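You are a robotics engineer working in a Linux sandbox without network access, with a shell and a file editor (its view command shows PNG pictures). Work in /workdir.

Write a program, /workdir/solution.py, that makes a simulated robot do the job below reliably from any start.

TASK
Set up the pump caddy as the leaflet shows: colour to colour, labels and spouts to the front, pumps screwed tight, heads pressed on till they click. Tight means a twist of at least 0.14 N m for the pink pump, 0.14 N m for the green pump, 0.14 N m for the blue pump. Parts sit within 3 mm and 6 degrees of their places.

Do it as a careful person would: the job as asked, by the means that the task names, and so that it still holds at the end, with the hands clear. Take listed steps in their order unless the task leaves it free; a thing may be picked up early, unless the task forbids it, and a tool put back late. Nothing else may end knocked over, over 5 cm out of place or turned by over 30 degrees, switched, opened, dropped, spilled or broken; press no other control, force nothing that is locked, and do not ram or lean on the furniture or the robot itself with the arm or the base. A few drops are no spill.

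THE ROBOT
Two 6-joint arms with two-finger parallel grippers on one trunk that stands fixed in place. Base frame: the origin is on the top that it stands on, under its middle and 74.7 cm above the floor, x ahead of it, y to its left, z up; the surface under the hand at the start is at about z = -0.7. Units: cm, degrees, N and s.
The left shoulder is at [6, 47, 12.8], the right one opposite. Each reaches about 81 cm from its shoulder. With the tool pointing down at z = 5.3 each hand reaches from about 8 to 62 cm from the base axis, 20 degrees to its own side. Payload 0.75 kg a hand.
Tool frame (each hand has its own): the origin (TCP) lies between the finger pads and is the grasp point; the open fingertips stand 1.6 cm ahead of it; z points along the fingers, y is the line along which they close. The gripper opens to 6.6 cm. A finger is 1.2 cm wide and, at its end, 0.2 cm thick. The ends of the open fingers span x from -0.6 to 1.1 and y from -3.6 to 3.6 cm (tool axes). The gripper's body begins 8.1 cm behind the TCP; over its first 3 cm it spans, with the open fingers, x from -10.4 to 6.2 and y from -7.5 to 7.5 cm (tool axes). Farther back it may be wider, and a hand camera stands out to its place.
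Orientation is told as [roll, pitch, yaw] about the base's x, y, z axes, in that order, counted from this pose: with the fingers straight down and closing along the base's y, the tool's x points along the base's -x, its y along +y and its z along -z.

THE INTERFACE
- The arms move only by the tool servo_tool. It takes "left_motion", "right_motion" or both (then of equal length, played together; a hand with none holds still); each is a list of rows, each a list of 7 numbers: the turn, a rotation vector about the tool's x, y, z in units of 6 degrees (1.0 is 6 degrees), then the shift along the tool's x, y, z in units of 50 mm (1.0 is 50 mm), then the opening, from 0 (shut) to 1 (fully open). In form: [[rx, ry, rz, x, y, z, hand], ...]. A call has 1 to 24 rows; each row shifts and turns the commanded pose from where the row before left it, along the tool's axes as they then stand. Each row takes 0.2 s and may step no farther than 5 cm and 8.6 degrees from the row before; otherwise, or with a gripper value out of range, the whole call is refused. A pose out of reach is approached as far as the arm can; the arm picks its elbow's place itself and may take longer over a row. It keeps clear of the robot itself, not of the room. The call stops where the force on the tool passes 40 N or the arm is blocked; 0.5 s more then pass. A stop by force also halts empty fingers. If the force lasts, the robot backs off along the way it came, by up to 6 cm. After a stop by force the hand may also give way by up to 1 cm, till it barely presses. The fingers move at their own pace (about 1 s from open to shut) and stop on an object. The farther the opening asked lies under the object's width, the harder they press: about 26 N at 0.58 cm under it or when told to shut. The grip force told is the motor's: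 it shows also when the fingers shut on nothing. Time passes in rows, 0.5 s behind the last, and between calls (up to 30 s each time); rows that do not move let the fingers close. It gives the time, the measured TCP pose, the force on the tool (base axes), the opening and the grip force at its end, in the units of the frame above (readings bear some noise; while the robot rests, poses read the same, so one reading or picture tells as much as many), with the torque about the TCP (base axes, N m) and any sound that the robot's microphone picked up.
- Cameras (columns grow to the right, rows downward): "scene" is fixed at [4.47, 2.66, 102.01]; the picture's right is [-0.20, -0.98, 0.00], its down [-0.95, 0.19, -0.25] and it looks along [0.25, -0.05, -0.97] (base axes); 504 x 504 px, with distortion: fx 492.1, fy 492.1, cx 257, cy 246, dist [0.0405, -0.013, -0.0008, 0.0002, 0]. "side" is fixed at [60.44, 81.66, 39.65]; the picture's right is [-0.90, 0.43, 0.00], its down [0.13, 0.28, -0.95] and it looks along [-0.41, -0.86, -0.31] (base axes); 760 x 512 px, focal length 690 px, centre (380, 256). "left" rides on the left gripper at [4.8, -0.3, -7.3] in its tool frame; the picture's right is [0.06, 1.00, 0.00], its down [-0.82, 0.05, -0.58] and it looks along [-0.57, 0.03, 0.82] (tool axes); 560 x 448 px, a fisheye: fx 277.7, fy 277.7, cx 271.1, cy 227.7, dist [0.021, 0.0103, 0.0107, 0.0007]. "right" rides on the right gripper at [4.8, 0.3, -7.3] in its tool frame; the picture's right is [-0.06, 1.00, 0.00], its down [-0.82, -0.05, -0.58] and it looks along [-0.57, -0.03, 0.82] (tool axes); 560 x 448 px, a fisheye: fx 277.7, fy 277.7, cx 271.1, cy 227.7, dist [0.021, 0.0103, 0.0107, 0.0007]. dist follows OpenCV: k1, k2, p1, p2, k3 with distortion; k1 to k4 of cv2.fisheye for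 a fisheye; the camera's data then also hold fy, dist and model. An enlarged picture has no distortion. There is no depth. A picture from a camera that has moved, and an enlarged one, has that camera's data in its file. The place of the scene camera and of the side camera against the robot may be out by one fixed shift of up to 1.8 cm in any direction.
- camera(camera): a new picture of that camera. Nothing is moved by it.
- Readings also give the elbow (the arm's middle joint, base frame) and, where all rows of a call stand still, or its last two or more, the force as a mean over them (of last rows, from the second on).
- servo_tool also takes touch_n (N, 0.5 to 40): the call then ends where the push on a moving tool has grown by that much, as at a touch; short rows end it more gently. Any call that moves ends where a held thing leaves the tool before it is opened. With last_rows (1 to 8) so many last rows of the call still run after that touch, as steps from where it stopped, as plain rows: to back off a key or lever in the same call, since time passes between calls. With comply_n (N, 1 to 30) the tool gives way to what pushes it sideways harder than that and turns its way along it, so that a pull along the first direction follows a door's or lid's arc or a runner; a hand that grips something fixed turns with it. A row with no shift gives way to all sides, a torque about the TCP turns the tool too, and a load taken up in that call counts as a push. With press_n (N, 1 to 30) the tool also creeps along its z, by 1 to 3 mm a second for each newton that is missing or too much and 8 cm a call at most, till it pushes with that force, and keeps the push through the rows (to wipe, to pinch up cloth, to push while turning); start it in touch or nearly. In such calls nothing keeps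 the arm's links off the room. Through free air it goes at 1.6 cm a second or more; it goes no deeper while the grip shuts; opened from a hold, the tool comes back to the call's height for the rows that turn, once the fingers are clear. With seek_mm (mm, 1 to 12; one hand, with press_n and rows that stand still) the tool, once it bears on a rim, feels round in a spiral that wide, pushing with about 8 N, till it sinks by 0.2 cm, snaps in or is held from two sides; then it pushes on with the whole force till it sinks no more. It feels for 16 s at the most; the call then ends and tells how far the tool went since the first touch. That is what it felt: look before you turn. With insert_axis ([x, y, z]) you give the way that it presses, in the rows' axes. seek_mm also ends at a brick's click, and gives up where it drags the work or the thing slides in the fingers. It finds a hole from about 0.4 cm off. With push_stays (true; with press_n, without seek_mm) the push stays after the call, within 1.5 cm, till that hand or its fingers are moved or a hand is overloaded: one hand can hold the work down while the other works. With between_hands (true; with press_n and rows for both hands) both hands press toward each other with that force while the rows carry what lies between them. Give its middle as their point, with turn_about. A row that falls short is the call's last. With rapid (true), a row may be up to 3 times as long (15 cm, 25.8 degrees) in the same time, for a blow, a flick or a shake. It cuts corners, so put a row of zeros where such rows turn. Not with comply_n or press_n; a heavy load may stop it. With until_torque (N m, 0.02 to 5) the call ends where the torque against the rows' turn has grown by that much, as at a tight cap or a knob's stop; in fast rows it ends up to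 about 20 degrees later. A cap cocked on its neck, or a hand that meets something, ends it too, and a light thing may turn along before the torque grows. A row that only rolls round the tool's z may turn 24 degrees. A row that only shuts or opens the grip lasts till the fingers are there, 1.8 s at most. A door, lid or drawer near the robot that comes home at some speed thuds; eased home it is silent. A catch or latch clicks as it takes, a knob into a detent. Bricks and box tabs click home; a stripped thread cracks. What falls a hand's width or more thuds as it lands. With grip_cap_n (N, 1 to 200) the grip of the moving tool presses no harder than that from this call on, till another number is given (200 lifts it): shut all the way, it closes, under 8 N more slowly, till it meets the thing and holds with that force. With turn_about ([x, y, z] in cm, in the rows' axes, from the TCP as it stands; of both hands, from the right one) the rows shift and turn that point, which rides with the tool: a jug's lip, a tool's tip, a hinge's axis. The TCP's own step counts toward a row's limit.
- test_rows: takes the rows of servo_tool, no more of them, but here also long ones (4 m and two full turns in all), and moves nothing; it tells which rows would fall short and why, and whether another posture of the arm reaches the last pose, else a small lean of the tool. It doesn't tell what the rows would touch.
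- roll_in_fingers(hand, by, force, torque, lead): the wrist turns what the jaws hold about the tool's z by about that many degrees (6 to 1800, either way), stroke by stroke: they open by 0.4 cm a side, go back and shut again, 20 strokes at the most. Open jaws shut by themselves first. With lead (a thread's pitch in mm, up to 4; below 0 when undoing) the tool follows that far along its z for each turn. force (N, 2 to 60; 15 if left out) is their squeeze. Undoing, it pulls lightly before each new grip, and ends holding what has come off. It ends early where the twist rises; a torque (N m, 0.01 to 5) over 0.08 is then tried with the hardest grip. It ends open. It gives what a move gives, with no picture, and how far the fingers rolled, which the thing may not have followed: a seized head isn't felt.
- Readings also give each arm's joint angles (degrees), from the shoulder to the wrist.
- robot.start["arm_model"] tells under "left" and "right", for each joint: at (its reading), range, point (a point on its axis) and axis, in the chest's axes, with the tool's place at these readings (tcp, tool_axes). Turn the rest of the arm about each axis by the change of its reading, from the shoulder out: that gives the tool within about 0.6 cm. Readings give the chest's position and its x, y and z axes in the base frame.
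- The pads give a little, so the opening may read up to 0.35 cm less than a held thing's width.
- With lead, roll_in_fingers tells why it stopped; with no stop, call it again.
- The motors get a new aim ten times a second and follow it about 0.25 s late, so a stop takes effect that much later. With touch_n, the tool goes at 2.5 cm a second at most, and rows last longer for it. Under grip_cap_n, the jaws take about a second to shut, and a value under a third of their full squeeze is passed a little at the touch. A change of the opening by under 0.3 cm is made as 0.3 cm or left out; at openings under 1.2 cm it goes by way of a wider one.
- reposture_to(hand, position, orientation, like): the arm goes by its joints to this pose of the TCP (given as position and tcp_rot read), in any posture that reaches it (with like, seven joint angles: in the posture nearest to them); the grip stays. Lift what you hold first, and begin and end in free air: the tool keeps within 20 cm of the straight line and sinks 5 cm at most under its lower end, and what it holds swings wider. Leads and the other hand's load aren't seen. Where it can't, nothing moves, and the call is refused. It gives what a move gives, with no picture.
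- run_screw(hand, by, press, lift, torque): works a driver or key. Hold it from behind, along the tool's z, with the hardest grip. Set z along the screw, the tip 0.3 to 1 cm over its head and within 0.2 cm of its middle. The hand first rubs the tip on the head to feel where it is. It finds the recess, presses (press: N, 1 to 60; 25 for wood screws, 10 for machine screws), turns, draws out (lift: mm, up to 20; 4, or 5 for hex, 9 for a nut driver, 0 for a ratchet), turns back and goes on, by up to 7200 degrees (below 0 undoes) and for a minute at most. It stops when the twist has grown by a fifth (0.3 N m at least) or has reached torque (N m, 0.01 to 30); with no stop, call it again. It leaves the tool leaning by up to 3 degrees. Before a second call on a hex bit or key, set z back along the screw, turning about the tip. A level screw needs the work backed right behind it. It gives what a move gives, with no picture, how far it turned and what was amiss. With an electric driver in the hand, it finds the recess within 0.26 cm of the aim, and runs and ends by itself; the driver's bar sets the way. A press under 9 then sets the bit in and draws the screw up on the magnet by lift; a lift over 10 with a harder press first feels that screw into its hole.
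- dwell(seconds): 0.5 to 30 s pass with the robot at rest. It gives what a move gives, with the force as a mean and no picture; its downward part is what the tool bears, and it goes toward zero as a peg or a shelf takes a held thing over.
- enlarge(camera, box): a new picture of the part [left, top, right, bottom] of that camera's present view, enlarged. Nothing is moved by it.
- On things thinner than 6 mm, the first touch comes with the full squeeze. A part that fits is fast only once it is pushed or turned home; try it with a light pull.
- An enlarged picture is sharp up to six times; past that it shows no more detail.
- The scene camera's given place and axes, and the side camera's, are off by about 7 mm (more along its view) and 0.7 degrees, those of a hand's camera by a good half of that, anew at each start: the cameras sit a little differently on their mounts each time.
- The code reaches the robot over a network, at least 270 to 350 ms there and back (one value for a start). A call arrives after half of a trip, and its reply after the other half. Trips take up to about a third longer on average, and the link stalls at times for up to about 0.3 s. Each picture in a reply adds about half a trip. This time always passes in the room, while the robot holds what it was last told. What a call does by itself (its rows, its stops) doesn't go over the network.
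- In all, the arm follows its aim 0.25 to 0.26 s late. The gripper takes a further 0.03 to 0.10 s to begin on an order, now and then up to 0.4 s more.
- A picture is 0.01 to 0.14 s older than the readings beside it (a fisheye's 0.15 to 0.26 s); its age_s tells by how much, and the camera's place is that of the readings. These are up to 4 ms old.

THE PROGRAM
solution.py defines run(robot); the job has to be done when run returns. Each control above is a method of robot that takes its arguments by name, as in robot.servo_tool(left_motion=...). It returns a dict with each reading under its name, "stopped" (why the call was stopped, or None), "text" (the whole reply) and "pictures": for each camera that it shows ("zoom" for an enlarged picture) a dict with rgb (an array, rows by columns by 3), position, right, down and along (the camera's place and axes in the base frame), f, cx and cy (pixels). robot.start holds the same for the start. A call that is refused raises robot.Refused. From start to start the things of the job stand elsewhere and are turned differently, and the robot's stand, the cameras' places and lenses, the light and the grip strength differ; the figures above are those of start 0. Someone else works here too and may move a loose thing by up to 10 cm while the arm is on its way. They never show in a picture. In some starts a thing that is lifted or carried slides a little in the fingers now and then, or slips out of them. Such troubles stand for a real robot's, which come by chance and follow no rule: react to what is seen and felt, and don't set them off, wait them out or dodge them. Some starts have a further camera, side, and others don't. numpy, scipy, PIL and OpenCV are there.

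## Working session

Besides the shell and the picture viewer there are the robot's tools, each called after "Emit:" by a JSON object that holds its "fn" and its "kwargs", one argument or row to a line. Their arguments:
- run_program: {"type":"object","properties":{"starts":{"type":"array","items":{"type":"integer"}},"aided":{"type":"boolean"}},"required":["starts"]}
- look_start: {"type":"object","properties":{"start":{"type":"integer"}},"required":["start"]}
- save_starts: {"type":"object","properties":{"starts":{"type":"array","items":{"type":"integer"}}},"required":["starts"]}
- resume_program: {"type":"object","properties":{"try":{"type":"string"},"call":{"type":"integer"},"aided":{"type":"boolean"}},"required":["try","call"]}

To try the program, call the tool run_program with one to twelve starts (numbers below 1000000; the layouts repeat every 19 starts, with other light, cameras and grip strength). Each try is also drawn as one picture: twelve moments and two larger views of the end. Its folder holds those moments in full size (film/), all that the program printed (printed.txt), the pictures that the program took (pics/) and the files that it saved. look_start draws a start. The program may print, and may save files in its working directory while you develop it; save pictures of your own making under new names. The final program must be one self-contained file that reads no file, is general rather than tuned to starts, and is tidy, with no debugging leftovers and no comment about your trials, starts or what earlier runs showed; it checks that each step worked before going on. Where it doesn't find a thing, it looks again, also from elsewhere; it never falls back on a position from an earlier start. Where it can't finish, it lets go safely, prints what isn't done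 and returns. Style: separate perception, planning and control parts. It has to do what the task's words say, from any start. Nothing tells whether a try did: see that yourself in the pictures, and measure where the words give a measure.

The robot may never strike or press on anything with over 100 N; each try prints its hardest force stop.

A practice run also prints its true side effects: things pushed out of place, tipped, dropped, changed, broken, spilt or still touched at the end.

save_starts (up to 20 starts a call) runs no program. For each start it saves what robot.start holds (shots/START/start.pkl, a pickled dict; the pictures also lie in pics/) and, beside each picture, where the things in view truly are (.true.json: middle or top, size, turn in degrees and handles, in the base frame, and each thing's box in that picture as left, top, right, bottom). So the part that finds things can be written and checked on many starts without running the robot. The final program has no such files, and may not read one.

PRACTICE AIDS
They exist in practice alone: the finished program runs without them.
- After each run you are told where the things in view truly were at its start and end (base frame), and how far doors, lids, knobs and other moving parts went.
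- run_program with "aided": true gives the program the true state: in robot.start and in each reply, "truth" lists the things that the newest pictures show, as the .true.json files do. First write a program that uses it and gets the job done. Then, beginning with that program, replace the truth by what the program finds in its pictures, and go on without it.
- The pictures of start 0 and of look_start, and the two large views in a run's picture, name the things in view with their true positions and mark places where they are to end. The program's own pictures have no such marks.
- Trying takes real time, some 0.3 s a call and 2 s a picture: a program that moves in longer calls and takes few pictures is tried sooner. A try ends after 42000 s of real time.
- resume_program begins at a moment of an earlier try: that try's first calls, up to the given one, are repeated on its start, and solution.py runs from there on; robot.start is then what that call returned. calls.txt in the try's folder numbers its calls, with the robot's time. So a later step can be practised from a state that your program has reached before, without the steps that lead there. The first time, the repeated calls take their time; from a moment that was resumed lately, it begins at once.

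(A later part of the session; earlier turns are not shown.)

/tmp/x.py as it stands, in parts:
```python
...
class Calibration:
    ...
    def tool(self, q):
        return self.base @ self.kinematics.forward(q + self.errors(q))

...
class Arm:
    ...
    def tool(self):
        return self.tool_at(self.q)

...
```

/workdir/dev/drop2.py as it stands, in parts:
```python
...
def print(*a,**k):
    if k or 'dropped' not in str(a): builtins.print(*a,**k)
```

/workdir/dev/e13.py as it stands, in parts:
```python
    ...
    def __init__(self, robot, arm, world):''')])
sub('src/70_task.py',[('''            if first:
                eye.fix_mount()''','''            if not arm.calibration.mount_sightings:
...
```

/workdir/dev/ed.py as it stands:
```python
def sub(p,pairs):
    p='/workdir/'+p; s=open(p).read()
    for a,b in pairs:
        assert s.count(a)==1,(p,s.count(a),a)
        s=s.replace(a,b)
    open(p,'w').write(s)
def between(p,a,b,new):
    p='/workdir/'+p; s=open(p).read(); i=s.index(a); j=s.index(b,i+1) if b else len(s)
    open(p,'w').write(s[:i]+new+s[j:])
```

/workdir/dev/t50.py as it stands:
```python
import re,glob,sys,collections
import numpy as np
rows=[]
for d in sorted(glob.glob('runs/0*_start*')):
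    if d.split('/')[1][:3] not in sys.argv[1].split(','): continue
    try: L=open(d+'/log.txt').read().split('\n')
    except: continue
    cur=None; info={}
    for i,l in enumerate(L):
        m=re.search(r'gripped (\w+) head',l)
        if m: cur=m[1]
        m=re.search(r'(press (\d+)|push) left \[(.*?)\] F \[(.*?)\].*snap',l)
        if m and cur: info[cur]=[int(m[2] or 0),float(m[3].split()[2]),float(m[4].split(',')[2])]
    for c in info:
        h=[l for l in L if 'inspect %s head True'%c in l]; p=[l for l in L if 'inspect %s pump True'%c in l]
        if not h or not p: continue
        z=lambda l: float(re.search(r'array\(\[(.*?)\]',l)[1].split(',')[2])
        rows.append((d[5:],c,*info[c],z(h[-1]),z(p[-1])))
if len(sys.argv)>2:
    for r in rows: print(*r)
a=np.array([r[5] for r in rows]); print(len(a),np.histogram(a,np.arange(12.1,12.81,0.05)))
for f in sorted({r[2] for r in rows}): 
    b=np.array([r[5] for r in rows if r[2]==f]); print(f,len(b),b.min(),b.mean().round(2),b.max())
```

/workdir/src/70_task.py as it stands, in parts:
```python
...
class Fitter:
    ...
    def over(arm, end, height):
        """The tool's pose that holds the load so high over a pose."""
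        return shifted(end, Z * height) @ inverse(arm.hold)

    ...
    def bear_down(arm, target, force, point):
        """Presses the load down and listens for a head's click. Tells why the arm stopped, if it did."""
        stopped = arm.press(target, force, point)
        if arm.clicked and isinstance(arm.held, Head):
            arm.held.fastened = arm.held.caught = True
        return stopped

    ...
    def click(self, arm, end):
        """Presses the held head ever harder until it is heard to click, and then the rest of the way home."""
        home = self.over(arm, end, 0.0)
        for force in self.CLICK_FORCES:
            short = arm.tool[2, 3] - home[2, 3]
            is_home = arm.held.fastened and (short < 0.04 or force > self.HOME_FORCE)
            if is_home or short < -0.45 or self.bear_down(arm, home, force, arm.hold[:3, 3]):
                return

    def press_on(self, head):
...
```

Emit:
{"fn": "run_program", "kwargs": {
  "starts": [427,198,202,211,217,190]
}}

```text
start 427: the program ran to its end; ended at 1176 s after 622 calls; force stops 0; side effects: none; picture: runs/030_start427/film.png
truly, at the start (base frame, cm): pink shampoo bottle middle [44.6, 11.6, 6.0], turned 172.0 degrees; green conditioner bottle middle [35.3, 23.0, 6.0], turned -108.0 degrees; blue body wash bottle middle [26.1, 32.4, 3.2], turned 165.0 degrees; drip trough middle [41.9, -0.9, 1.7], turned 101.0 degrees; pink pump middle [23.4, -30.8, 6.9], turned -94.0 degrees; pink pump head middle [29.5, -23.2, 1.9], turned -94.0 degrees; green pump middle [37.3, -31.8, 6.9], turned -94.0 degrees; green pump head middle [22.5, -22.7, 1.9], turned -94.0 degrees; blue pump middle [30.3, -31.3, 6.9], turned -94.0 degrees; blue pump head middle [36.5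, -23.7, 1.9], turned -94.0 degrees; pump caddy middle [28.3, -5.5, 2.5], turned -94.0 degrees; caddy work board middle [44.2, -6.7, 4.5], turned -94.0 degrees; caddy leaflet middle [61.5, -2.0, 14.0], turned -94.0 degrees; orange coupling middle [33.3, 35.9, 1.5], turned -103.0 degrees; green coupling middle [23.7, 36.7, 1.5], turned -108.0 degrees
truly, at the end (base frame, cm): pink shampoo bottle middle [31.4, 1.4, 6.8], turned -96.0 degrees; green conditioner bottle middle [30.8, -5.8, 6.8], turned -96.0 degrees; blue body wash bottle middle [30.3, -12.9, 6.8], turned -96.0 degrees; drip trough middle [24.8, -5.4, 4.3], turned 85.0 degrees; pink pump middle [31.4, 1.4, 8.6], turned -77.0 degrees; pink pump head middle [29.9, 1.5, 14.3], turned -94.0 degrees; green pump middle [30.8, -5.8, 8.6], turned -33.0 degrees; green pump head middle [29.3, -5.7, 14.2], turned -94.0 degrees; blue pump middle [30.3, -12.9, 8.6], turned -36.0 degrees; blue pump head middle [28.8, -12.8, 14.3], turned -95.0 degrees; blue pyjama shorts middle [27.4, -66.6, 3.1], its own corners (two of the hem, then the upper outer ends) [[26.0, -71.2, 0.0], [37.9, -71.6, 0.0], [40.0, -60.8, 0.3], [25.3, -57.1, 0.1]], the middle of its top edge [35.2, -65.0, 0.0], 19% lying open; blue coupling middle [29.0, 42.3, 1.5], turned -103.0 degrees; pink coupling middle [38.4, 41.6, 1.5], turned -103.0 degrees; green coupling middle [23.7, 36.7, 1.5], turned -108.0 degrees; dosing pump middle [50.5, 60.5, 6.2], turned -94.0 degrees; orange coupling middle [33.3, 35.9, 1.5], turned -103.0 degrees
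The pump caddy is set up. Twist read on the pumps: pink 0.29, green 0.30, blue 0.29 N m.

start 198: the program ran to its end; ended at 1054 s after 553 calls; force stops 0; side effects: none; picture: runs/030_start198/film.png
truly, at the start (base frame, cm): pink shampoo bottle middle [45.6, 17.5, 5.2], turned -110.0 degrees; green conditioner bottle middle [32.9, 9.5, 5.2], turned 138.0 degrees; blue body wash bottle middle [13.7, 23.3, 4.3], turned 43.0 degrees; drip trough middle [44.0, -5.9, 0.9], turned 77.0 degrees; pink pump middle [21.9, -32.5, 6.1], turned -94.0 degrees; pink pump head middle [28.0, -24.9, 1.1], turned -94.0 degrees; green pump middle [35.8, -33.6, 6.1], turned -94.0 degrees; green pump head middle [21.0, -24.4, 1.1], turned -94.0 degrees; blue pump middle [28.9, -33.0, 6.1], turned -94.0 degrees; blue pump head middle [35.0, -25.5, 1.1], turned -94.0 degrees; pump caddy middle [26.8, -7.3, 1.7], turned -94.0 degrees; caddy work board middle [42.8, -8.5, 3.7], turned -94.0 degrees; caddy leaflet middle [60.1, -3.9, 13.2], turned -94.0 degrees; orange coupling middle [32.0, 34.2, 0.7], turned -103.0 degrees; green coupling middle [22.6, 34.9, 0.7], turned -103.0 degrees; inlet block middle [48.8, 36.6, 3.8], turned -94.0 degrees
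truly, at the end (base frame, cm): pink shampoo bottle middle [30.1, -0.3, 6.0], turned -94.0 degrees; green conditioner bottle middle [29.4, -7.6, 6.0], turned -95.0 degrees; blue body wash bottle middle [28.9, -14.7, 6.0], turned -96.0 degrees; drip trough middle [23.3, -7.1, 3.5], turned 85.0 degrees; pink pump middle [30.1, -0.3, 7.8], turned -65.0 degrees; pink pump head middle [28.6, -0.2, 13.5], turned -94.0 degrees; green pump middle [29.4, -7.6, 7.8], turned -64.0 degrees; green pump head middle [27.9, -7.5, 13.4], turned -95.0 degrees; blue pump middle [28.9, -14.7, 7.8], turned -51.0 degrees; blue pump head middle [27.4, -14.5, 13.5], turned -95.0 degrees; blue pyjama shorts middle [25.8, -68.3, 2.3], its own corners (two of the hem, then the upper outer ends) [[24.4, -73.0, -0.9], [36.2, -73.3, -0.8], [38.5, -62.6, -0.5], [23.8, -58.8, -0.7]], the middle of its top edge [33.6, -66.8, -0.8], 19% lying open; blue coupling middle [27.8, 40.5, 0.7], turned -103.0 degrees; dosing pump middle [49.2, 58.7, 5.4], turned -94.0 degrees; pink coupling middle [37.1, 39.8, 0.7], turned -103.0 degrees; green coupling middle [22.6, 34.9, 0.7], turned -103.0 degrees; orange coupling middle [32.0, 34.2, 0.7], turned -103.0 degrees
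The pump caddy is set up. Twist read on the pumps: pink 0.26, green 0.26, blue 0.26 N m.

start 202: the program ran to its end; ended at 1167 s after 628 calls; force stops 0; side effects: none; picture: runs/030_start202/film.png
truly, at the start (base frame, cm): pink shampoo bottle middle [50.6, 20.2, 5.7], turned 33.0 degrees; green conditioner bottle middle [21.4, 17.0, 5.7], turned -12.0 degrees; blue body wash bottle middle [46.3, 5.9, 5.7], turned -61.0 degrees; drip trough middle [45.9, -7.4, 1.4], turned 67.0 degrees; pink pump middle [23.8, -31.4, 6.6], turned -96.0 degrees; pink pump head middle [29.9, -24.5, 1.6], turned 140.0 degrees; green pump middle [37.7, -32.8, 6.6], turned -96.0 degrees; green pump head middle [23.1, -23.3, 1.6], turned -96.0 degrees; blue pump middle [30.8, -32.1, 6.6], turned -96.0 degrees; blue pump head middle [37.0, -24.7, 1.6], turned -96.0 degrees; pump caddy middle [29.3, -6.3, 2.2], turned -96.0 degrees; caddy work board middle [45.2, -7.9, 4.2], turned -96.0 degrees; caddy leaflet middle [62.6, -3.6, 13.7], turned -96.0 degrees; orange coupling middle [35.2, 35.0, 1.2], turned -104.0 degrees; green coupling middle [25.9, 36.0, 1.2], turned -104.0 degrees; inlet block middle [52.1, 37.2, 4.3], turned -96.0 degrees
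truly, at the end (base frame, cm): pink shampoo bottle middle [32.5, 0.6, 6.5], turned -97.0 degrees; green conditioner bottle middle [31.9, -6.6, 6.5], turned -97.0 degrees; blue body wash bottle middle [31.1, -13.8, 6.5], turned -97.0 degrees; drip trough middle [25.8, -6.1, 4.0], turned 85.0 degrees; pink pump middle [32.5, 0.6, 8.3], turned -73.0 degrees; pink pump head middle [31.0, 0.7, 13.9], turned -95.0 degrees; green pump middle [31.9, -6.6, 8.3], turned -80.0 degrees; green pump head middle [30.4, -6.4, 13.9], turned -96.0 degrees; blue pump middle [31.1, -13.8, 8.3], turned -78.0 degrees; blue pump head middle [29.6, -13.6, 13.9], turned -95.0 degrees; blue pyjama shorts middle [27.0, -67.3, 2.8], its own corners (two of the hem, then the upper outer ends) [[25.5, -72.0, -0.4], [37.3, -72.5, -0.4], [39.8, -61.8, 0.0], [25.2, -57.8, -0.2]], the middle of its top edge [34.9, -65.9, -0.4], 19% lying open; blue coupling middle [31.1, 41.5, 1.2], turned -104.0 degrees; green coupling middle [25.9, 36.0, 1.2], turned -104.0 degrees; pink coupling middle [40.5, 40.6, 1.2], turned -104.0 degrees; orange coupling middle [35.2, 35.0, 1.2], turned -104.0 degrees; dosing pump middle [53.0, 59.2, 5.9], turned -96.0 degrees
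Setback: the trough is not where it was.
The pump caddy is set up. Twist read on the pumps: pink 0.28, green 0.28, blue 0.27 N m.

start 211: the program ran to its end; ended at 1117 s after 598 calls; force stops 0; side effects: none; picture: runs/030_start211/film.png
truly, at the start (base frame, cm): pink shampoo bottle middle [49.3, 18.7, 6.0], turned 6.0 degrees; green conditioner bottle middle [20.2, 16.7, 6.0], turned 150.0 degrees; blue body wash bottle middle [41.4, 16.6, 6.0], turned 76.0 degrees; drip trough middle [42.8, -6.3, 1.7], turned -94.0 degrees; pink pump middle [23.5, -30.4, 6.9], turned -94.0 degrees; pink pump head middle [29.6, -22.9, 1.9], turned -94.0 degrees; green pump middle [37.5, -31.5, 6.9], turned -94.0 degrees; green pump head middle [22.6, -22.4, 1.9], turned -94.0 degrees; blue pump middle [30.5, -31.0, 6.9], turned -94.0 degrees; blue pump head middle [38.1, -21.4, 1.9], turned 134.0 degrees; pump caddy middle [28.4, -5.2, 2.5], turned -94.0 degrees; caddy work board middle [44.3, -6.4, 4.5], turned -94.0 degrees; caddy leaflet middle [61.6, -1.7, 14.0], turned -94.0 degrees; orange coupling middle [33.4, 36.2, 1.5], turned -102.0 degrees; green coupling middle [24.0, 36.9, 1.5], turned -102.0 degrees
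truly, at the end (base frame, cm): pink shampoo bottle middle [31.4, 1.8, 6.8], turned -94.0 degrees; green conditioner bottle middle [30.9, -5.4, 6.8], turned -96.0 degrees; blue body wash bottle middle [30.4, -12.6, 6.8], turned -96.0 degrees; drip trough middle [25.0, -4.9, 4.3], turned -94.0 degrees; pink pump middle [31.4, 1.8, 8.6], turned -81.0 degrees; pink pump head middle [30.0, 1.9, 14.3], turned -95.0 degrees; green pump middle [30.9, -5.4, 8.6], turned -69.0 degrees; green pump head middle [29.5, -5.3, 14.3], turned -95.0 degrees; blue pump middle [30.4, -12.6, 8.6], turned -68.0 degrees; blue pump head middle [29.0, -12.5, 14.3], turned -94.0 degrees; blue pyjama shorts middle [27.6, -66.3, 3.1], its own corners (two of the hem, then the upper outer ends) [[26.2, -70.9, -0.1], [38.0, -71.2, 0.0], [40.2, -60.5, 0.3], [25.5, -56.8, 0.1]], the middle of its top edge [35.4, -64.7, 0.0], 19% lying open; blue coupling middle [29.2, 42.6, 1.5], turned -102.0 degrees; pink coupling middle [38.5, 41.9, 1.5], turned -102.0 degrees; green coupling middle [24.0, 36.9, 1.5], turned -102.0 degrees; orange coupling middle [33.4, 36.2, 1.5], turned -102.0 degrees; doser work board middle [49.5, 62.4, 2.8], turned -94.0 degrees
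The pump caddy is set up. Twist read on the pumps: pink 0.28, green 0.26, blue 0.28 N m.

start 217: the program ran to its end; ended at 1058 s after 566 calls; force stops 0; side effects: none; picture: runs/030_start217/film.png
truly, at the start (base frame, cm): pink shampoo bottle middle [45.6, 17.5, 5.2], turned -110.0 degrees; green conditioner bottle middle [32.9, 9.5, 5.2], turned 138.0 degrees; blue body wash bottle middle [13.7, 23.3, 4.3], turned 43.0 degrees; drip trough middle [44.0, -5.9, 0.9], turned 77.0 degrees; pink pump middle [21.9, -32.5, 6.1], turned -94.0 degrees; pink pump head middle [28.0, -24.9, 1.1], turned -94.0 degrees; green pump middle [35.8, -33.6, 6.1], turned -94.0 degrees; green pump head middle [21.0, -24.4, 1.1], turned -94.0 degrees; blue pump middle [28.9, -33.0, 6.1], turned -94.0 degrees; blue pump head middle [35.0, -25.5, 1.1], turned -94.0 degrees; pump caddy middle [26.8, -7.3, 1.7], turned -94.0 degrees; caddy work board middle [42.8, -8.5, 3.7], turned -94.0 degrees; caddy leaflet middle [60.1, -3.9, 13.2], turned -94.0 degrees; orange coupling middle [32.0, 34.2, 0.7], turned -103.0 degrees; green coupling middle [22.6, 34.9, 0.7], turned -103.0 degrees; blue pyjama shorts middle [25.8, -68.3, 2.3], its own corners (two of the hem, then the upper outer ends) [[24.4, -73.0, -0.9], [36.2, -73.3, -0.8], [38.5, -62.6, -0.5], [23.8, -58.8, -0.7]], the middle of its top edge [33.6, -66.8, -0.8], 19% lying open
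truly, at the end (base frame, cm): pink shampoo bottle middle [30.0, -0.4, 6.0], turned -96.0 degrees; green conditioner bottle middle [29.4, -7.5, 6.0], turned -96.0 degrees; blue body wash bottle middle [28.8, -14.7, 6.0], turned -96.0 degrees; drip trough middle [23.4, -7.0, 3.5], turned 85.0 degrees; pink pump middle [30.0, -0.4, 7.8], turned -59.0 degrees; pink pump head middle [28.5, -0.3, 13.5], turned -94.0 degrees; green pump middle [29.4, -7.5, 7.8], turned -72.0 degrees; green pump head middle [27.9, -7.4, 13.5], turned -94.0 degrees; blue pump middle [28.8, -14.7, 7.8], turned -49.0 degrees; blue pump head middle [27.4, -14.6, 13.5], turned -95.0 degrees; blue pyjama shorts middle [25.8, -68.3, 2.3], its own corners (two of the hem, then the upper outer ends) [[24.4, -73.0, -0.9], [36.2, -73.3, -0.8], [38.5, -62.6, -0.5], [23.8, -58.8, -0.7]], the middle of its top edge [33.6, -66.8, -0.8], 19% lying open; blue coupling middle [27.8, 40.5, 0.7], turned -103.0 degrees; dosing pump middle [49.2, 58.7, 5.4], turned -94.0 degrees; pink coupling middle [37.1, 39.8, 0.7], turned -103.0 degrees; green coupling middle [22.6, 34.9, 0.7], turned -103.0 degrees; orange coupling middle [32.0, 34.2, 0.7], turned -103.0 degrees
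The pump caddy is set up. Twist read on the pumps: pink 0.30, green 0.31, blue 0.28 N m.

start 190: the program ran to its end; ended at 1234 s after 655 calls; force stops 0; side effects: none; picture: runs/030_start190/film.png
truly, at the start (base frame, cm): pink shampoo bottle middle [31.0, 24.8, 5.4], turned -28.0 degrees; green conditioner bottle middle [39.6, 11.2, 5.4], turned -67.0 degrees; blue body wash bottle middle [42.4, 31.8, 2.6], turned 99.0 degrees; drip trough middle [43.8, -5.8, 1.2], turned -98.0 degrees; pink pump middle [22.7, -28.5, 6.4], turned -98.0 degrees; pink pump head middle [29.3, -21.4, 1.3], turned -98.0 degrees; green pump middle [36.5, -30.5, 6.4], turned -98.0 degrees; green pump head middle [22.4, -20.3, 1.3], turned -98.0 degrees; blue pump middle [29.6, -29.5, 6.4], turned -98.0 degrees; blue pump head middle [36.3, -22.4, 1.3], turned -98.0 degrees; pump caddy middle [29.4, -3.7, 2.0], turned -98.0 degrees; caddy work board middle [45.2, -6.1, 3.9], turned -98.0 degrees; caddy leaflet middle [62.8, -2.6, 13.4], turned -98.0 degrees; orange coupling middle [37.5, 37.3, 1.0], turned -106.0 degrees; green coupling middle [28.2, 38.7, 1.0], turned -106.0 degrees; inlet block middle [54.4, 38.6, 4.1], turned -98.0 degrees
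truly, at the end (base frame, cm): pink shampoo bottle middle [33.1, 3.0, 6.2], turned -98.0 degrees; green conditioner bottle middle [32.0, -4.1, 6.2], turned -99.0 degrees; blue body wash bottle middle [30.9, -11.2, 6.2], turned -101.0 degrees; drip trough middle [26.0, -3.1, 3.8], turned -98.0 degrees; pink pump middle [33.1, 3.0, 8.0], turned -71.0 degrees; pink pump head middle [31.6, 3.2, 13.7], turned -98.0 degrees; green pump middle [32.0, -4.1, 8.0], turned -69.0 degrees; green pump head middle [30.6, -3.9, 13.7], turned -99.0 degrees; blue pump middle [30.9, -11.2, 8.0], turned -75.0 degrees; blue pump head middle [29.4, -11.0, 13.7], turned -99.0 degrees; blue pyjama shorts middle [24.1, -64.5, 2.6], its own corners (two of the hem, then the upper outer ends) [[22.4, -69.0, -0.6], [34.1, -70.2, -0.6], [37.1, -59.6, -0.3], [22.7, -54.9, -0.4]], the middle of its top edge [32.0, -63.5, -0.6], 19% lying open; blue coupling middle [33.7, 43.9, 1.0], turned -107.0 degrees; green coupling middle [28.2, 38.7, 1.0], turned -107.0 degrees; pink coupling middle [43.0, 42.6, 1.0], turned -107.0 degrees; orange coupling middle [37.5, 37.3, 1.0], turned -107.0 degrees; dosing pump middle [56.4, 60.5, 5.6], turned -98.0 degrees
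The pump caddy is set up. Twist read on the pumps: pink 0.25, green 0.26, blue 0.28 N m.
```

```bash
cd /workdir; python3 dev/t50.py 030 v; grep -h -A4 "HEARD" runs/030_start{427,198,190}/log.txt | grep press | cut -c1-120; grep -h -E "press (14|18|22|26|30|35)" runs/030_*/log.txt | sed -E 's/.*F \[([^]]*)\].*/\1/' | python3 -c "
import sys,numpy as np
a=np.array([[float(x) for x in l.split(',')] for l in sys.stdin]); print(np.sort(np.linalg.norm(a,axis=1))[-8:])"; grep -h "inspect .* head" runs/030_*/log.txt | cut -c1-120
```

```text
030_start190 pink 18 -0.21 24.4 12.39 10.07
030_start190 green 18 -0.03 19.6 12.53 10.07
030_start190 blue 22 0.01 29.2 12.36 10.03
030_start198 pink 18 -0.11 19.4 12.36 10.06
030_start198 green 18 -0.08 19.5 12.37 10.04
030_start198 blue 18 -0.17 17.3 12.39 10.05
030_start202 pink 14 0.02 11.4 12.37 10.07
030_start202 green 22 -0.02 29.9 12.42 10.04
030_start202 blue 18 -0.03 17.7 12.34 10.04
030_start211 pink 18 0.01 30.1 12.37 10.07
030_start211 green 18 -0.0 20.9 12.36 10.09
030_start211 blue 18 0.07 15.9 12.35 10.06
030_start217 pink 14 -0.11 22.7 12.39 10.05
030_start217 green 18 0.0 19.6 12.33 10.05
030_start217 blue 18 -0.04 16.9 12.34 10.03
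030_start427 pink 18 0.01 17.7 12.41 10.09
030_start427 green 18 -0.19 17.8 12.4 10.08
030_start427 blue 22 -0.05 25.8 12.36 10.06
18 (array([ 0,  0,  0,  0,  4, 11,  2,  0,  1,  0,  0,  0,  0,  0]), array([12.1 , 12.15, 12.2 , 12.25, 12.3 , 12.35, 12.4 , 12.45, 12.5 ,
       12.55, 12.6 , 12.65, 12.7 , 12.75, 12.8 ]))
14 2 12.37 12.38 12.39
18 13 12.33 12.38 12.53
22 3 12.36 12.38 12.42
[557 1060] press 18 left [-0.03 -0.04  0.01  0.70  0.15 -0.24] F [4.0, -2.2, 17.7] give [ 0.06  2.04  1.34  1.04 -0.04 -
[583 1111] press 18 left [-0.06  0.10 -0.19  0.71 -0.16  0.18] F [4.0, 3.9, 17.8] give [-0.04  1.89  1.35  0.72 -0.00  0
[584 1113] press 22 left [-0.05  0.07 -0.05  0.74 -0.14  0.30] F [3.2, 2.0, 28.6] give [-0.05  2.31  1.65  0.88 -0.00  0
[585 1114] press 26 left [-0.04  0.09  0.10  0.85 -0.38  0.49] F [6.1, 5.5, 33.6] give [-0.05  2.73  1.95  1.04 -0.00  0
[611 1155] press 22 left [-0.07  0.02 -0.05  0.39 -0.31  0.42] F [6.7, 5.8, 25.8] give [-0.05  2.01  1.62  0.70 -0.04  0
[612 1157] press 26 left [-0.05  0.05  0.10  0.55 -0.49  0.46] F [6.0, 4.6, 28.6] give [-0.05  2.37  1.92  0.82 -0.04  0
[484 937] press 18 left [-0.05 -0.05 -0.11  0.20 -0.05  0.13] F [5.0, 8.8, 19.4] give [-0.04  2.04  1.31  0.49 -0.21  0.
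[485 939] press 22 left [ 0.00 -0.12 -0.08  0.03 -0.47  0.27] F [8.1, 12.6, 32.7] give [-0.05  2.50  1.60  0.60 -0.25  0
[486 941] press 26 left [ 0.00 -0.06 -0.03  0.18 -0.57  0.27] F [8.5, 13.0, 35.7] give [-0.06  2.95  1.89  0.71 -0.30  0
[511 984] press 18 left [-0.13  0.11 -0.08  0.57 -0.29  0.26] F [3.6, 4.3, 19.5] give [-0.04  1.79  1.31  0.53 -0.19  0.
[512 986] press 22 left [-0.13  0.10 -0.05  0.52 -0.39  0.27] F [6.0, 6.7, 36.0] give [-0.05  2.19  1.60  0.65 -0.23  0.
[513 988] press 26 left [-0.13  0.10 -0.06  0.47 -0.36  0.25] F [5.3, 6.2, 35.3] give [-0.06  2.58  1.89  0.77 -0.28  0.
[542 1033] press 18 left [ 0.02 -0.02 -0.17  0.32  0.21  0.16] F [3.3, 2.3, 17.3] give [-0.04  1.54  1.29  0.52 -0.23  0
[543 1035] press 22 left [ 0.03 -0.02 -0.00  0.41 -0.03  0.22] F [4.4, 2.7, 29.3] give [-0.04  1.89  1.57  0.63 -0.28  0
[563 1082] press 18 left [ 0.10 -0.08 -0.21 -0.23 -0.42 -0.00] F [8.4, -12.0, 24.4] give [ 0.01  2.01  1.34 -0.39 -0.08 
[564 1084] press 22 left [ 0.08 -0.10 -0.18 -0.46 -0.29  0.06] F [6.8, -12.8, 34.7] give [ 0.01  2.45  1.63 -0.48 -0.09 
[565 1085] press 26 left [ 0.18  0.02  0.79  0.16 -1.02  0.10] F [1.0, -1.3, 20.9] give [ 0.01  2.90  1.93 -0.57 -0.11 -
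[620 1175] press 18 left [-0.06 -0.09 -0.03  0.44  0.46  0.21] F [4.8, 4.6, 19.6] give [-0.02  1.97  1.34  0.42 -0.06  0
[645 1215] press 22 left [ 0.01 -0.02  0.01  0.23 -0.02  0.04] F [4.2, 3.7, 29.2] give [-0.03  2.09  1.62  0.27 -0.04  0
[33.63658722 34.58930471 35.96748532 36.23009798 37.10646844 37.35906851
 37.60545173 38.9325057 ]
[654 1228] inspect pink head True True False (array([-7.19,  2.72, 12.39]), '-0.2')
[654 1228] inspect green head True True False (array([  0.10,   2.71,  12.53]), '-0.4')
[654 1228] inspect blue head True True False (array([  7.20,   2.69,  12.36]), '-0.1')
[552 1048] inspect pink head True True False (array([-7.30,  2.78, 12.36]), '-0.2')
[552 1048] inspect green head True True False (array([  0.05,   2.63,  12.37]), '0.4')
[552 1048] inspect blue head True True False (array([  7.13,   2.76,  12.39]), '-0.3')
[627 1161] inspect pink head True True False (array([-7.24,  2.63, 12.37]), '0.9')
[627 1161] inspect green head True True False (array([-0.02,  2.71, 12.42]), '0.2')
[627 1161] inspect blue head True True False (array([  7.19,   2.66,  12.34]), '0.7')
[597 1112] inspect pink head True True False (array([-7.22,  2.62, 12.37]), '-0.5')
[597 1112] inspect green head True True False (array([-0.03,  2.68, 12.36]), '-0.3')
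[597 1112] inspect blue head True True False (array([  7.21,   2.69,  12.35]), '-0.4')
[565 1053] inspect pink head True True False (array([-7.18,  2.76, 12.39]), '-0.2')
[565 1053] inspect green head True True False (array([-0.04,  2.71, 12.33]), '0.4')
[565 1053] inspect blue head True True False (array([  7.18,   2.74,  12.34]), '-0.3')
[621 1170] inspect pink head True True False (array([-7.24,  2.67, 12.41]), '-0.1')
[621 1170] inspect green head True True False (array([  0.03,   2.59,  12.40]), '1.0')
[621 1170] inspect blue head True True False (array([  7.20,   2.63,  12.36]), '-0.5')
```

```bash
cd /workdir/dev && python3 - <<'E'
from ed import sub
sub('src/70_task.py',[('''        """Presses the held head ever harder until it is heard to click, and then the rest of the way home."""
        home = self.over(arm, end, 0.0)
        for force in self.CLICK_FORCES:
            short = arm.tool[2, 3] - home[2, 3]
            is_home = arm.held.fastened and (short < 0.04 or force > self.HOME_FORCE)
            if is_home or short < -0.45 or self.bear_down(arm, home, force, arm.hold[:3, 3]):
                return
''','''        """Presses the held head ever harder until it has been heard to click and sinks no more."""
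        head, home, sunk = arm.held, self.over(arm, end, 0.0), math.inf
        for force in self.CLICK_FORCES:
            height = arm.tool[2, 3]
            is_home = head.caught and (sunk < 0.08 or force > self.HOME_FORCE)
            if is_home or height < home[2, 3] - 0.45 or self.bear_down(arm, home, force, arm.hold[:3, 3]):
                break
            sunk = height - arm.tool[2, 3]
        head.fastened = head.caught
'''),
("            arm.held.fastened = arm.held.caught = True\n","            arm.held.caught = True\n")])
E
cd /workdir; n=$(grep -n "LEG blue head" runs/029_start433/log.txt | cut -d: -f1); tail -n +$n runs/029_start433/log.txt | cut -c1-170; grep -h "inspect .* head True" runs/0{24,26,29,30}_*/log.txt | sed -E "s/.*'(.*)'.*/\1/" | python3 -c "
import sys,numpy as np
a=np.array([float(l) for l in sys.stdin]); print(len(a),np.sort(abs(a))[-15:],a.std())"
```

```text
[517 975] LEG blue head right lean 0 at [ 0.00  0.00  1.75] cost 0.48 True [  7.21   2.63  12.35]
[520 981] fix right sup 0.63 n 13 [ 0.01 -0.05  0.01 -0.08 -0.00  0.08]
[520 981] measure blue head sup 0.97 n 69 [ 0.01  0.11 -0.02  0.01 -0.01 -0.06] at [17.53 11.15 -0.03]
[522 983] fix right sup 0.79 n 11 [ 0.01 -0.04  0.01 -0.05 -0.01  0.07]
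[522 983] measure blue head sup 0.96 n 75 [ 0.00 -0.01  0.01  0.04 -0.00  0.03] at [17.53 11.13 -0.03]
[523 986] push left [ 0.05 -0.01 -0.03 -0.29  0.03 -0.04] F [2.2, -0.1, 3.2] w 3.74
[524 988] push left [ 0.06 -0.02 -0.02 -0.16  0.18 -0.04] F [0.7, 0.9, 4.5] w 3.74
[524 988] settled 0 [ 0.06 -0.02 -0.02 -0.16  0.18 -0.04]
[525 989] gripped blue head 2.35 30.8
[526 989] measure blue head sup 0.82 n 79 [-0.05 -0.01  0.02  0.24  0.07  0.49] at [17.48 11.13 -0.01]
[526 989] measure blue head sup 0.82 n 78 [-0.06  0.06  0.00  2.67  0.17  0.71] at [17.47 11.20 -0.03]
[526 989] fix right sup 1.00 n 4 [ 0.02 -0.05 -0.01 -0.01 -0.02  0.07]
[529 995] measure blue head sup 0.89 n 86 [-0.01 -0.01  0.02  0.09  0.02  0.16] at [ 11.17   2.52  15.53]
[529 995] fix right sup 0.83 n 96 [-0.03 -0.02 -0.02 -0.02 -0.04 -0.09]
[529 995] measure blue pump sup 1.00 n 17 [-0.01 -0.00 -0.01  0.02  0.01  0.00] at [  7.20   2.63  10.04]
[531 998] measure blue head sup 0.00 n 35 [-0.01 -0.11  0.14  0.03  0.01 -0.01] at [  7.16   2.60  14.62]
[531 998] measure blue head sup 0.00 n 36 [-0.01 -0.04  0.13  2.52 -0.06  1.25] at [  7.16   2.67  14.61]
[531 998] fix right sup 0.89 n 98 [-0.01 -0.01  0.02 -0.04  0.01  0.06]
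[533 1001] settled 1 [-0.02 -0.04 -0.02 -0.26 -0.02  0.39]
[534 1003] push left [-0.04 -0.02 -0.24 -0.16 -0.06  0.29] F [1.3, 1.7, 7.9] w 2.35
[535 1005] press 4 left [-0.15 -0.01 -0.20 -0.15  0.14 -0.09] F [-0.2, 0.7, 6.2] give [-0.01  0.31  0.29 -0.32 -0.01 -0.01] 
[535 1005] sunk to [ 0.16  0.01  0.82] of 0.62
[536 1006] press 14 left [-0.21 -0.00 -0.65  0.05  0.42 -0.02] F [2.6, 4.2, 15.6] give [-0.04  1.11  1.04 -0.05  0.08 -0.00] 
[537 1008] press 18 left [-0.08  0.00 -0.49 -0.03  0.02  0.06] F [2.5, 3.3, 20.6] give [-0.05  1.43  1.33 -0.06  0.10 -0.00] 
[538 1010] HEARD snap
[538 1010] press 22 left [-0.29  0.02 -0.09  0.22  0.62  0.17] F [3.4, 6.2, 19.3] give [-0.06  1.74  1.62 -0.08  0.12 -0.01] snap
[542 1014] fix right sup 0.90 n 99 [-0.01  0.01  0.01  0.02 -0.05 -0.01]
[542 1014] measure blue head sup 0.00 n 6 [ 0.11 -0.05 -0.00  0.00  0.01 -0.16] at [  7.69   2.54  14.02]
[542 1014] measure blue head sup 0.45 n 22 [-0.35 -0.94 -0.03  0.01  0.01  7.79] at [  7.23   1.66  14.00]
[542 1014] measure blue head sup 0.88 n 28 [-0.40 -0.27 -1.37 -7.20  1.71  5.52] at [  7.18   2.33  12.66]
[542 1014] along? blue head [-0.40 -0.27 -1.37]
[544 1017] fix right sup 0.89 n 95 [-0.02  0.00 -0.01 -0.00 -0.02 -0.05]
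[544 1017] measure blue head sup 0.83 n 19 [-0.32  0.08 -0.07 -0.02 -0.01  1.77] at [  7.20   2.67  12.39]
[544 1017] measure blue head sup 0.87 n 20 [-0.32  0.02  0.05  0.01 -0.01 10.71] at [  7.21   2.62  12.51]
[544 1017] inserted blue head True True [  7.20   2.67  12.39]
[547 1023] fix right sup 0.80 n 84 [ 0.00  0.01  0.00  0.03  0.05  0.02]
[547 1023] measure pink head sup 1.00 n 29 [-0.01 -0.01 -0.04  0.01 -0.01  0.11] at [-7.26  2.58 12.42]
[547 1023] inspect pink head True True False (array([-7.26,  2.58, 12.42]), '0.3')
[547 1023] measure green head sup 0.96 n 27 [-0.03 -0.02 -0.03  0.01 -0.00  0.19] at [-0.08  2.64 12.39]
[547 1023] inspect green head True True False (array([-0.08,  2.64, 12.39]), '0.1')
[547 1023] measure blue head sup 0.94 n 15 [ 0.17 -0.01 -0.03  0.01  0.04  0.82] at [  7.38   2.67  12.36]
[547 1023] inspect blue head True True False (array([  7.38,   2.67,  12.36]), '0.7')
[548 1028] END
126 [1.  1.  1.  1.  1.  1.  1.2 1.4 1.5 1.6 1.7 1.8 2.  2.  2.5] 0.6513069017537806
```

```bash
cd /workdir; sed -n 95,319p src/40_sight.py
```

```text
                whole.pose = self.placing @ whole.told
                near = self.enlarge(caddy.shape.vertices, 3)
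                doubt = (carried(spread([0.3, 0.3, 2.0], [0.7, 0.7, 2.0]), np.zeros(3), near.pose[:3, 3]))
                fit = Fit(near, [caddy], doubt)
                log("caddy", fit.support["caddy"])
                if fit.support["caddy"] > 0.55:
                    self.placing = near.pose @ inverse(near.told)
                    whole.pose = self.placing @ whole.told
                    self.world = World(order, self.placing)
                    return self.world
        return None

    def still_there(self, part):
        if part.pose is None:
            return False
        score, place = Search(self.picture, part, self.world).match(part.pose, 4)
        return score > 0.62 and np.linalg.norm(place[:3, 3] - part.pose[:3, 3]) < 0.7

    def find(self, part):
        """Searches the last picture for a lost part, likelier close to where it was, and checks it enlarged."""
        def merit(match):
            return match.score - 0.003 * np.linalg.norm((apply(match.place, part.middle) - part.last_seen)[:2])

        best, looked_at = None, []
        for guess in sorted(Search(self.picture, part, self.world).candidates(), key=merit, reverse=True)[:5]:
            middle = apply(guess.place, part.middle)
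            if any(np.linalg.norm(middle - point) < 4 for point in looked_at):
                continue
            looked_at.append(middle)
            picture = self.enlarge(apply(guess.place, part.shape.vertices), 3)
            for score, place in Search(picture, part, self.world).candidates()[:3] + [guess]:
                doubts = [resting_spread(part, place, shift, 4) for shift in (0.2, 0.5)]
                support, found = fit_part(picture, part, place, doubts, self.world.things())
                worth = merit(Match(0.4 * score + 0.6 * support, place))
                log(part.name, "cand %.2f sup %.2f" % (score, support), found[:3, 3], found[2, :3])
                if (score > 0.55 or support > 0.8) and (not best or worth > best[0]):
                    best = worth, found, picture
            if best and best[0] > 0.68:
                break
        if best and best[0] > 0.4:
            part.note(best[1])
            if isinstance(part, Bottle):
                part.note_sides(side_colours(best[2], part, self.world.things(part)))

    def follow_caddy(self):
        """Notes where the caddy stands, should it have been pushed."""
        world, caddy = self.world, self.world.caddy
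        for place in [caddy.pose] + [place for place, _ in caddy_guesses(self.picture, world.base[:3, 3])[:3]]:
            contents = [part.at(place @ inverse(caddy.pose) @ part.pose)
                        for part in world.parts if part.over_seat(part.pose)]
            doubts = [spread([shift, shift, 0.01], [0.01, 0.01, 4 * shift]) for shift in (0.2, 1.0)]
            corners = caddy.shape.vertices
            support, found = fit_part(self.enlarge(apply(place, corners), 3), caddy, place, doubts, contents)
            if abs(apply(found, corners) - apply(caddy.pose, corners)).max() < 0.4 and support > 0.4:
                return
            if support > 0.6:
                world.move_caddy(found)
                return

    def survey(self):
        """Brings the poses of the loose things up to date."""
        world, picture = self.world, self.shoot()
        if self.first_picture:
            picture.arrived = picture.unlike(self.first_picture) * self.first_bare
            picture.still_bare = self.first_bare - picture.arrived
            self.follow_caddy()
        parts = (*world.bottles, *world.heads, *world.pumps, world.trough)
        moved = [part for part in parts if not (part.caught or part.over_seat(part.pose) or self.still_there(part))]
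        for part in moved:
            part.lose()
        for part in moved:
            self.find(part)
        if world.rack is None:
            world.add_rack()
        if not self.first_picture:
            covered = sum(paint(picture, thing.pose, thing.shape.solids, 0, picture.size, 1.0)
                          for thing in world.things(world.caddy))
            self.first_picture, self.first_bare = picture, cv2.dilate(covered, np.ones((9, 9))) == 0


# ======================================================================================
# Perception: the hand cameras
# ======================================================================================

class HandCamera:
    """Measures, from close by, where its hand truly is and how the parts lie."""

    HELD_FAST, SLIPPED = spread([0.15, 0.1, 0.15], [0.6, 0.8, 1.0]), spread([0.6, 0.15, 0.6], [2, 10, 6])
    MOUNT_GUESSES = box_corners((-0.6, 0, 0.6), (-0.6, 0, 0.6), (-1.6, -0.8, 0, 0.8, 1.6))  # in the camera's frame
    LEAST_SUPPORT = 0.55

    def __init__(self, robot, arm, world):
        self.robot, self.arm, self.world = robot, arm, world
        self.white, self.picture = None, None
        self.doubt = None  # the covariance of the last picture's pose
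        self.misses_caddy = False  # whether that picture should show the caddy plainly and does not

    def shoot(self):
        arm = self.arm
        data = self.robot.camera(camera=arm.side)["pictures"][arm.side]
        self.picture = Picture(data, self.white)
        arm.q = arm.kinematics.refine(arm.q, self.picture.told @ inverse(arm.told_mount))
        self.picture.pose = arm.tool @ arm.calibration.mount
        self.doubt = arm.calibration.camera_spread(arm.q)
        return self.picture

    def look(self):
        """Takes a picture and brings the poses of the hand and of its load up to date."""
        self.shoot()
        if self.arm.held:
            self.measure_load()
        self.fix_hand()

    def riders(self):
        arm = self.arm
        fingers = Thing("fingers", fingers_shape(round(arm.width, 1)), arm.tool, seen=False)
        return [fingers] + ([arm.held.at(arm.load, seen=False)] if arm.held else [])

    def scenery(self, *without):
        return [t.at(seen=False) for t in self.world.things(self.arm.held, *without)]

    def fix_hand(self, seed=np.eye(4)):
        """Corrects the hand's pose by the caddy in the last picture. Tells whether enough of the caddy showed."""
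        arm, picture, caddy = self.arm, self.picture, self.world.caddy
        before, picture.pose = picture.pose, seed @ picture.pose
        riders = [t.at(seed @ t.pose) for t in self.riders()]
        fit = Fit(picture, [caddy.at()] + self.scenery(caddy), self.doubt, riders)
        log("fix", arm.side, "sup %.2f n %d" % (fit.support["caddy"], fit.count["caddy"]), fmt(twist_between(before, picture.pose)))
        keep_picture(picture, fit)
        self.misses_caddy = fit.expected["caddy"] > 100 and fit.support["caddy"] < 0.3
        if fit.support["caddy"] < 0.65 or fit.count["caddy"] < 40:
            picture.pose = before
            return False
        arm.calibration.add_sighting(arm.q, picture.pose, np.linalg.inv(fit.weight - 0.99 * fit.prior_weight))
        arm.correction = rigid(picture.pose @ inverse(arm.calibration.camera(arm.q)[0]))
        self.doubt = fit.spreads["camera"]
        return True

    def first_fix(self):
        """Like fix_hand, for a hand that may be centimetres from where it is thought to be."""
        guesses = caddy_guesses(self.picture, self.world.base[:3, 3])
        seeds = [inverse(place) for place, _ in guesses if np.linalg.norm(place[:3, 3]) < 12]
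        return any(self.fix_hand(seed) for seed in seeds[:2] + [np.eye(4)])

    def fix_mount(self):
        """Finds the camera's place on the hand from the open fingers in the last picture."""
        arm, picture, fits = self.arm, self.picture, []
        fingers = Thing("fingers", fingers_shape(round(arm.width, 2)), np.eye(4))
        for offset in self.MOUNT_GUESSES:
            picture.pose = arm.told_mount @ pose(position=offset)
            fit = Fit(picture, [fingers], spread(0.3, 0.35))
            fits.append((fit.support["fingers"], picture.pose, fit.spreads["camera"]))
        support, mount, covariance = max(fits, key=lambda found: found[0])
        log("mount", "sup %.2f" % support, fmt(twist_between(arm.told_mount, mount)))
        if support > 0.8:
            arm.calibration.add_mount_sighting(mount, covariance + spread(0.03, 0.05))
        picture.pose = arm.tool @ arm.calibration.mount

    def measure(self, part, place, doubts):
        """Fits a part that is not in the hand; the doubt about the camera's pose adds to those about its own."""
        seen_from = carried(self.doubt, self.picture.pose[:3, 3], place[:3, 3])
        doubts = [doubt + seen_from for doubt in doubts]
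        return fit_part(self.picture, part, place, doubts, self.scenery() + self.riders())

    def measure_at_rest(self, part, place, shift=0.3, turn_deg=3.0):
        doubts = [resting_spread(part, place, k * shift, k * turn_deg) for k in (1, 3)]
        return self.measure(part, place, doubts + [loose_spread(part, place, 1.5 * shift, 2 * turn_deg)])

    def locate(self, part, place, shift=0.3, turn_deg=3.0):
        """The pose of a part that rests near `place`, level or else askew; None if it does not show there."""
        support, found = self.measure_at_rest(part, place, shift, turn_deg)
        return found if support > self.LEAST_SUPPORT else None

    def sight(self, part, place):
        """Notes and gives the pose of a part that has to be near `place`."""
        found = self.locate(part, place)
        if found is None:
            part.lose()
            raise Trouble(f"the {part.name} is not where it was")
        part.note(found)
        return part.pose

    def search(self, part):
        """Searches the whole of the last picture for a part, however it lies. Gives its pose or None."""
        search = Search(self.picture, part, self.world, self.riders())
        believed = [] if part.pose is None else [part.pose]
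        guesses = [match.place for match in search.candidates()[:3] if match.score > 0.4]
        suspects = [apply(place, part.middle) for place in believed + guesses[:1]]

        def level_fits():
            for place in believed + guesses + ([part.seat] if part.colour and part.host_in_place else []):
                yield self.measure_at_rest(part, place)

        def askew_fits():
            for place, axis in itertools.product(believed, (X, -X, Y, -Y)):
                tilted = place @ pose(rot(axis * 14 * DEG), part.middle) @ pose(position=-part.middle)
                yield self.measure(part, tilted, [loose_spread(part, tilted, 0.8, 7)])
            for middle in suspects if suspects and np.ptp(suspects, axis=0).max() > 3 else suspects[-1:]:
                for _, place in search.askew(middle)[:10]:
                    yield self.measure(part, place, [loose_spread(part, place, 0.4, 6)])

        best = Match(self.LEAST_SUPPORT, None)
        for fits, lead in ((level_fits(), 0.04), (askew_fits(), 0.1)):
            for match in fits:
                if match.score > best.score + lead and self.world.bears(part, match.place):
                    best = match
                if best.score > 0.85:
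                    return best.place
        return best.place

    def measure_load(self):
        """Finds how the load lies in the fingers; a wide departure from the last hold is fitted anew."""
        arm = self.arm
        for _ in range(3):
            tool, load = arm.tool, arm.load
            doubts = [carried(doubt, tool[:3, 3], load[:3, 3], tool[:3, :3])
                      for doubt in (self.HELD_FAST, self.SLIPPED)]
            support, found = fit_part(self.picture, arm.held, load, doubts, self.scenery() + self.riders(), 36)
            if support > 0.62:
                arm.hold = rigid(inverse(tool) @ found)
            if np.linalg.norm(twist_between(load, arm.load)[3:]) < 6 * DEG:
                return

    def read_label(self, bottle):
        bottle.note_sides(side_colours(self.picture, bottle, self.scenery(bottle) + self.riders()))
```

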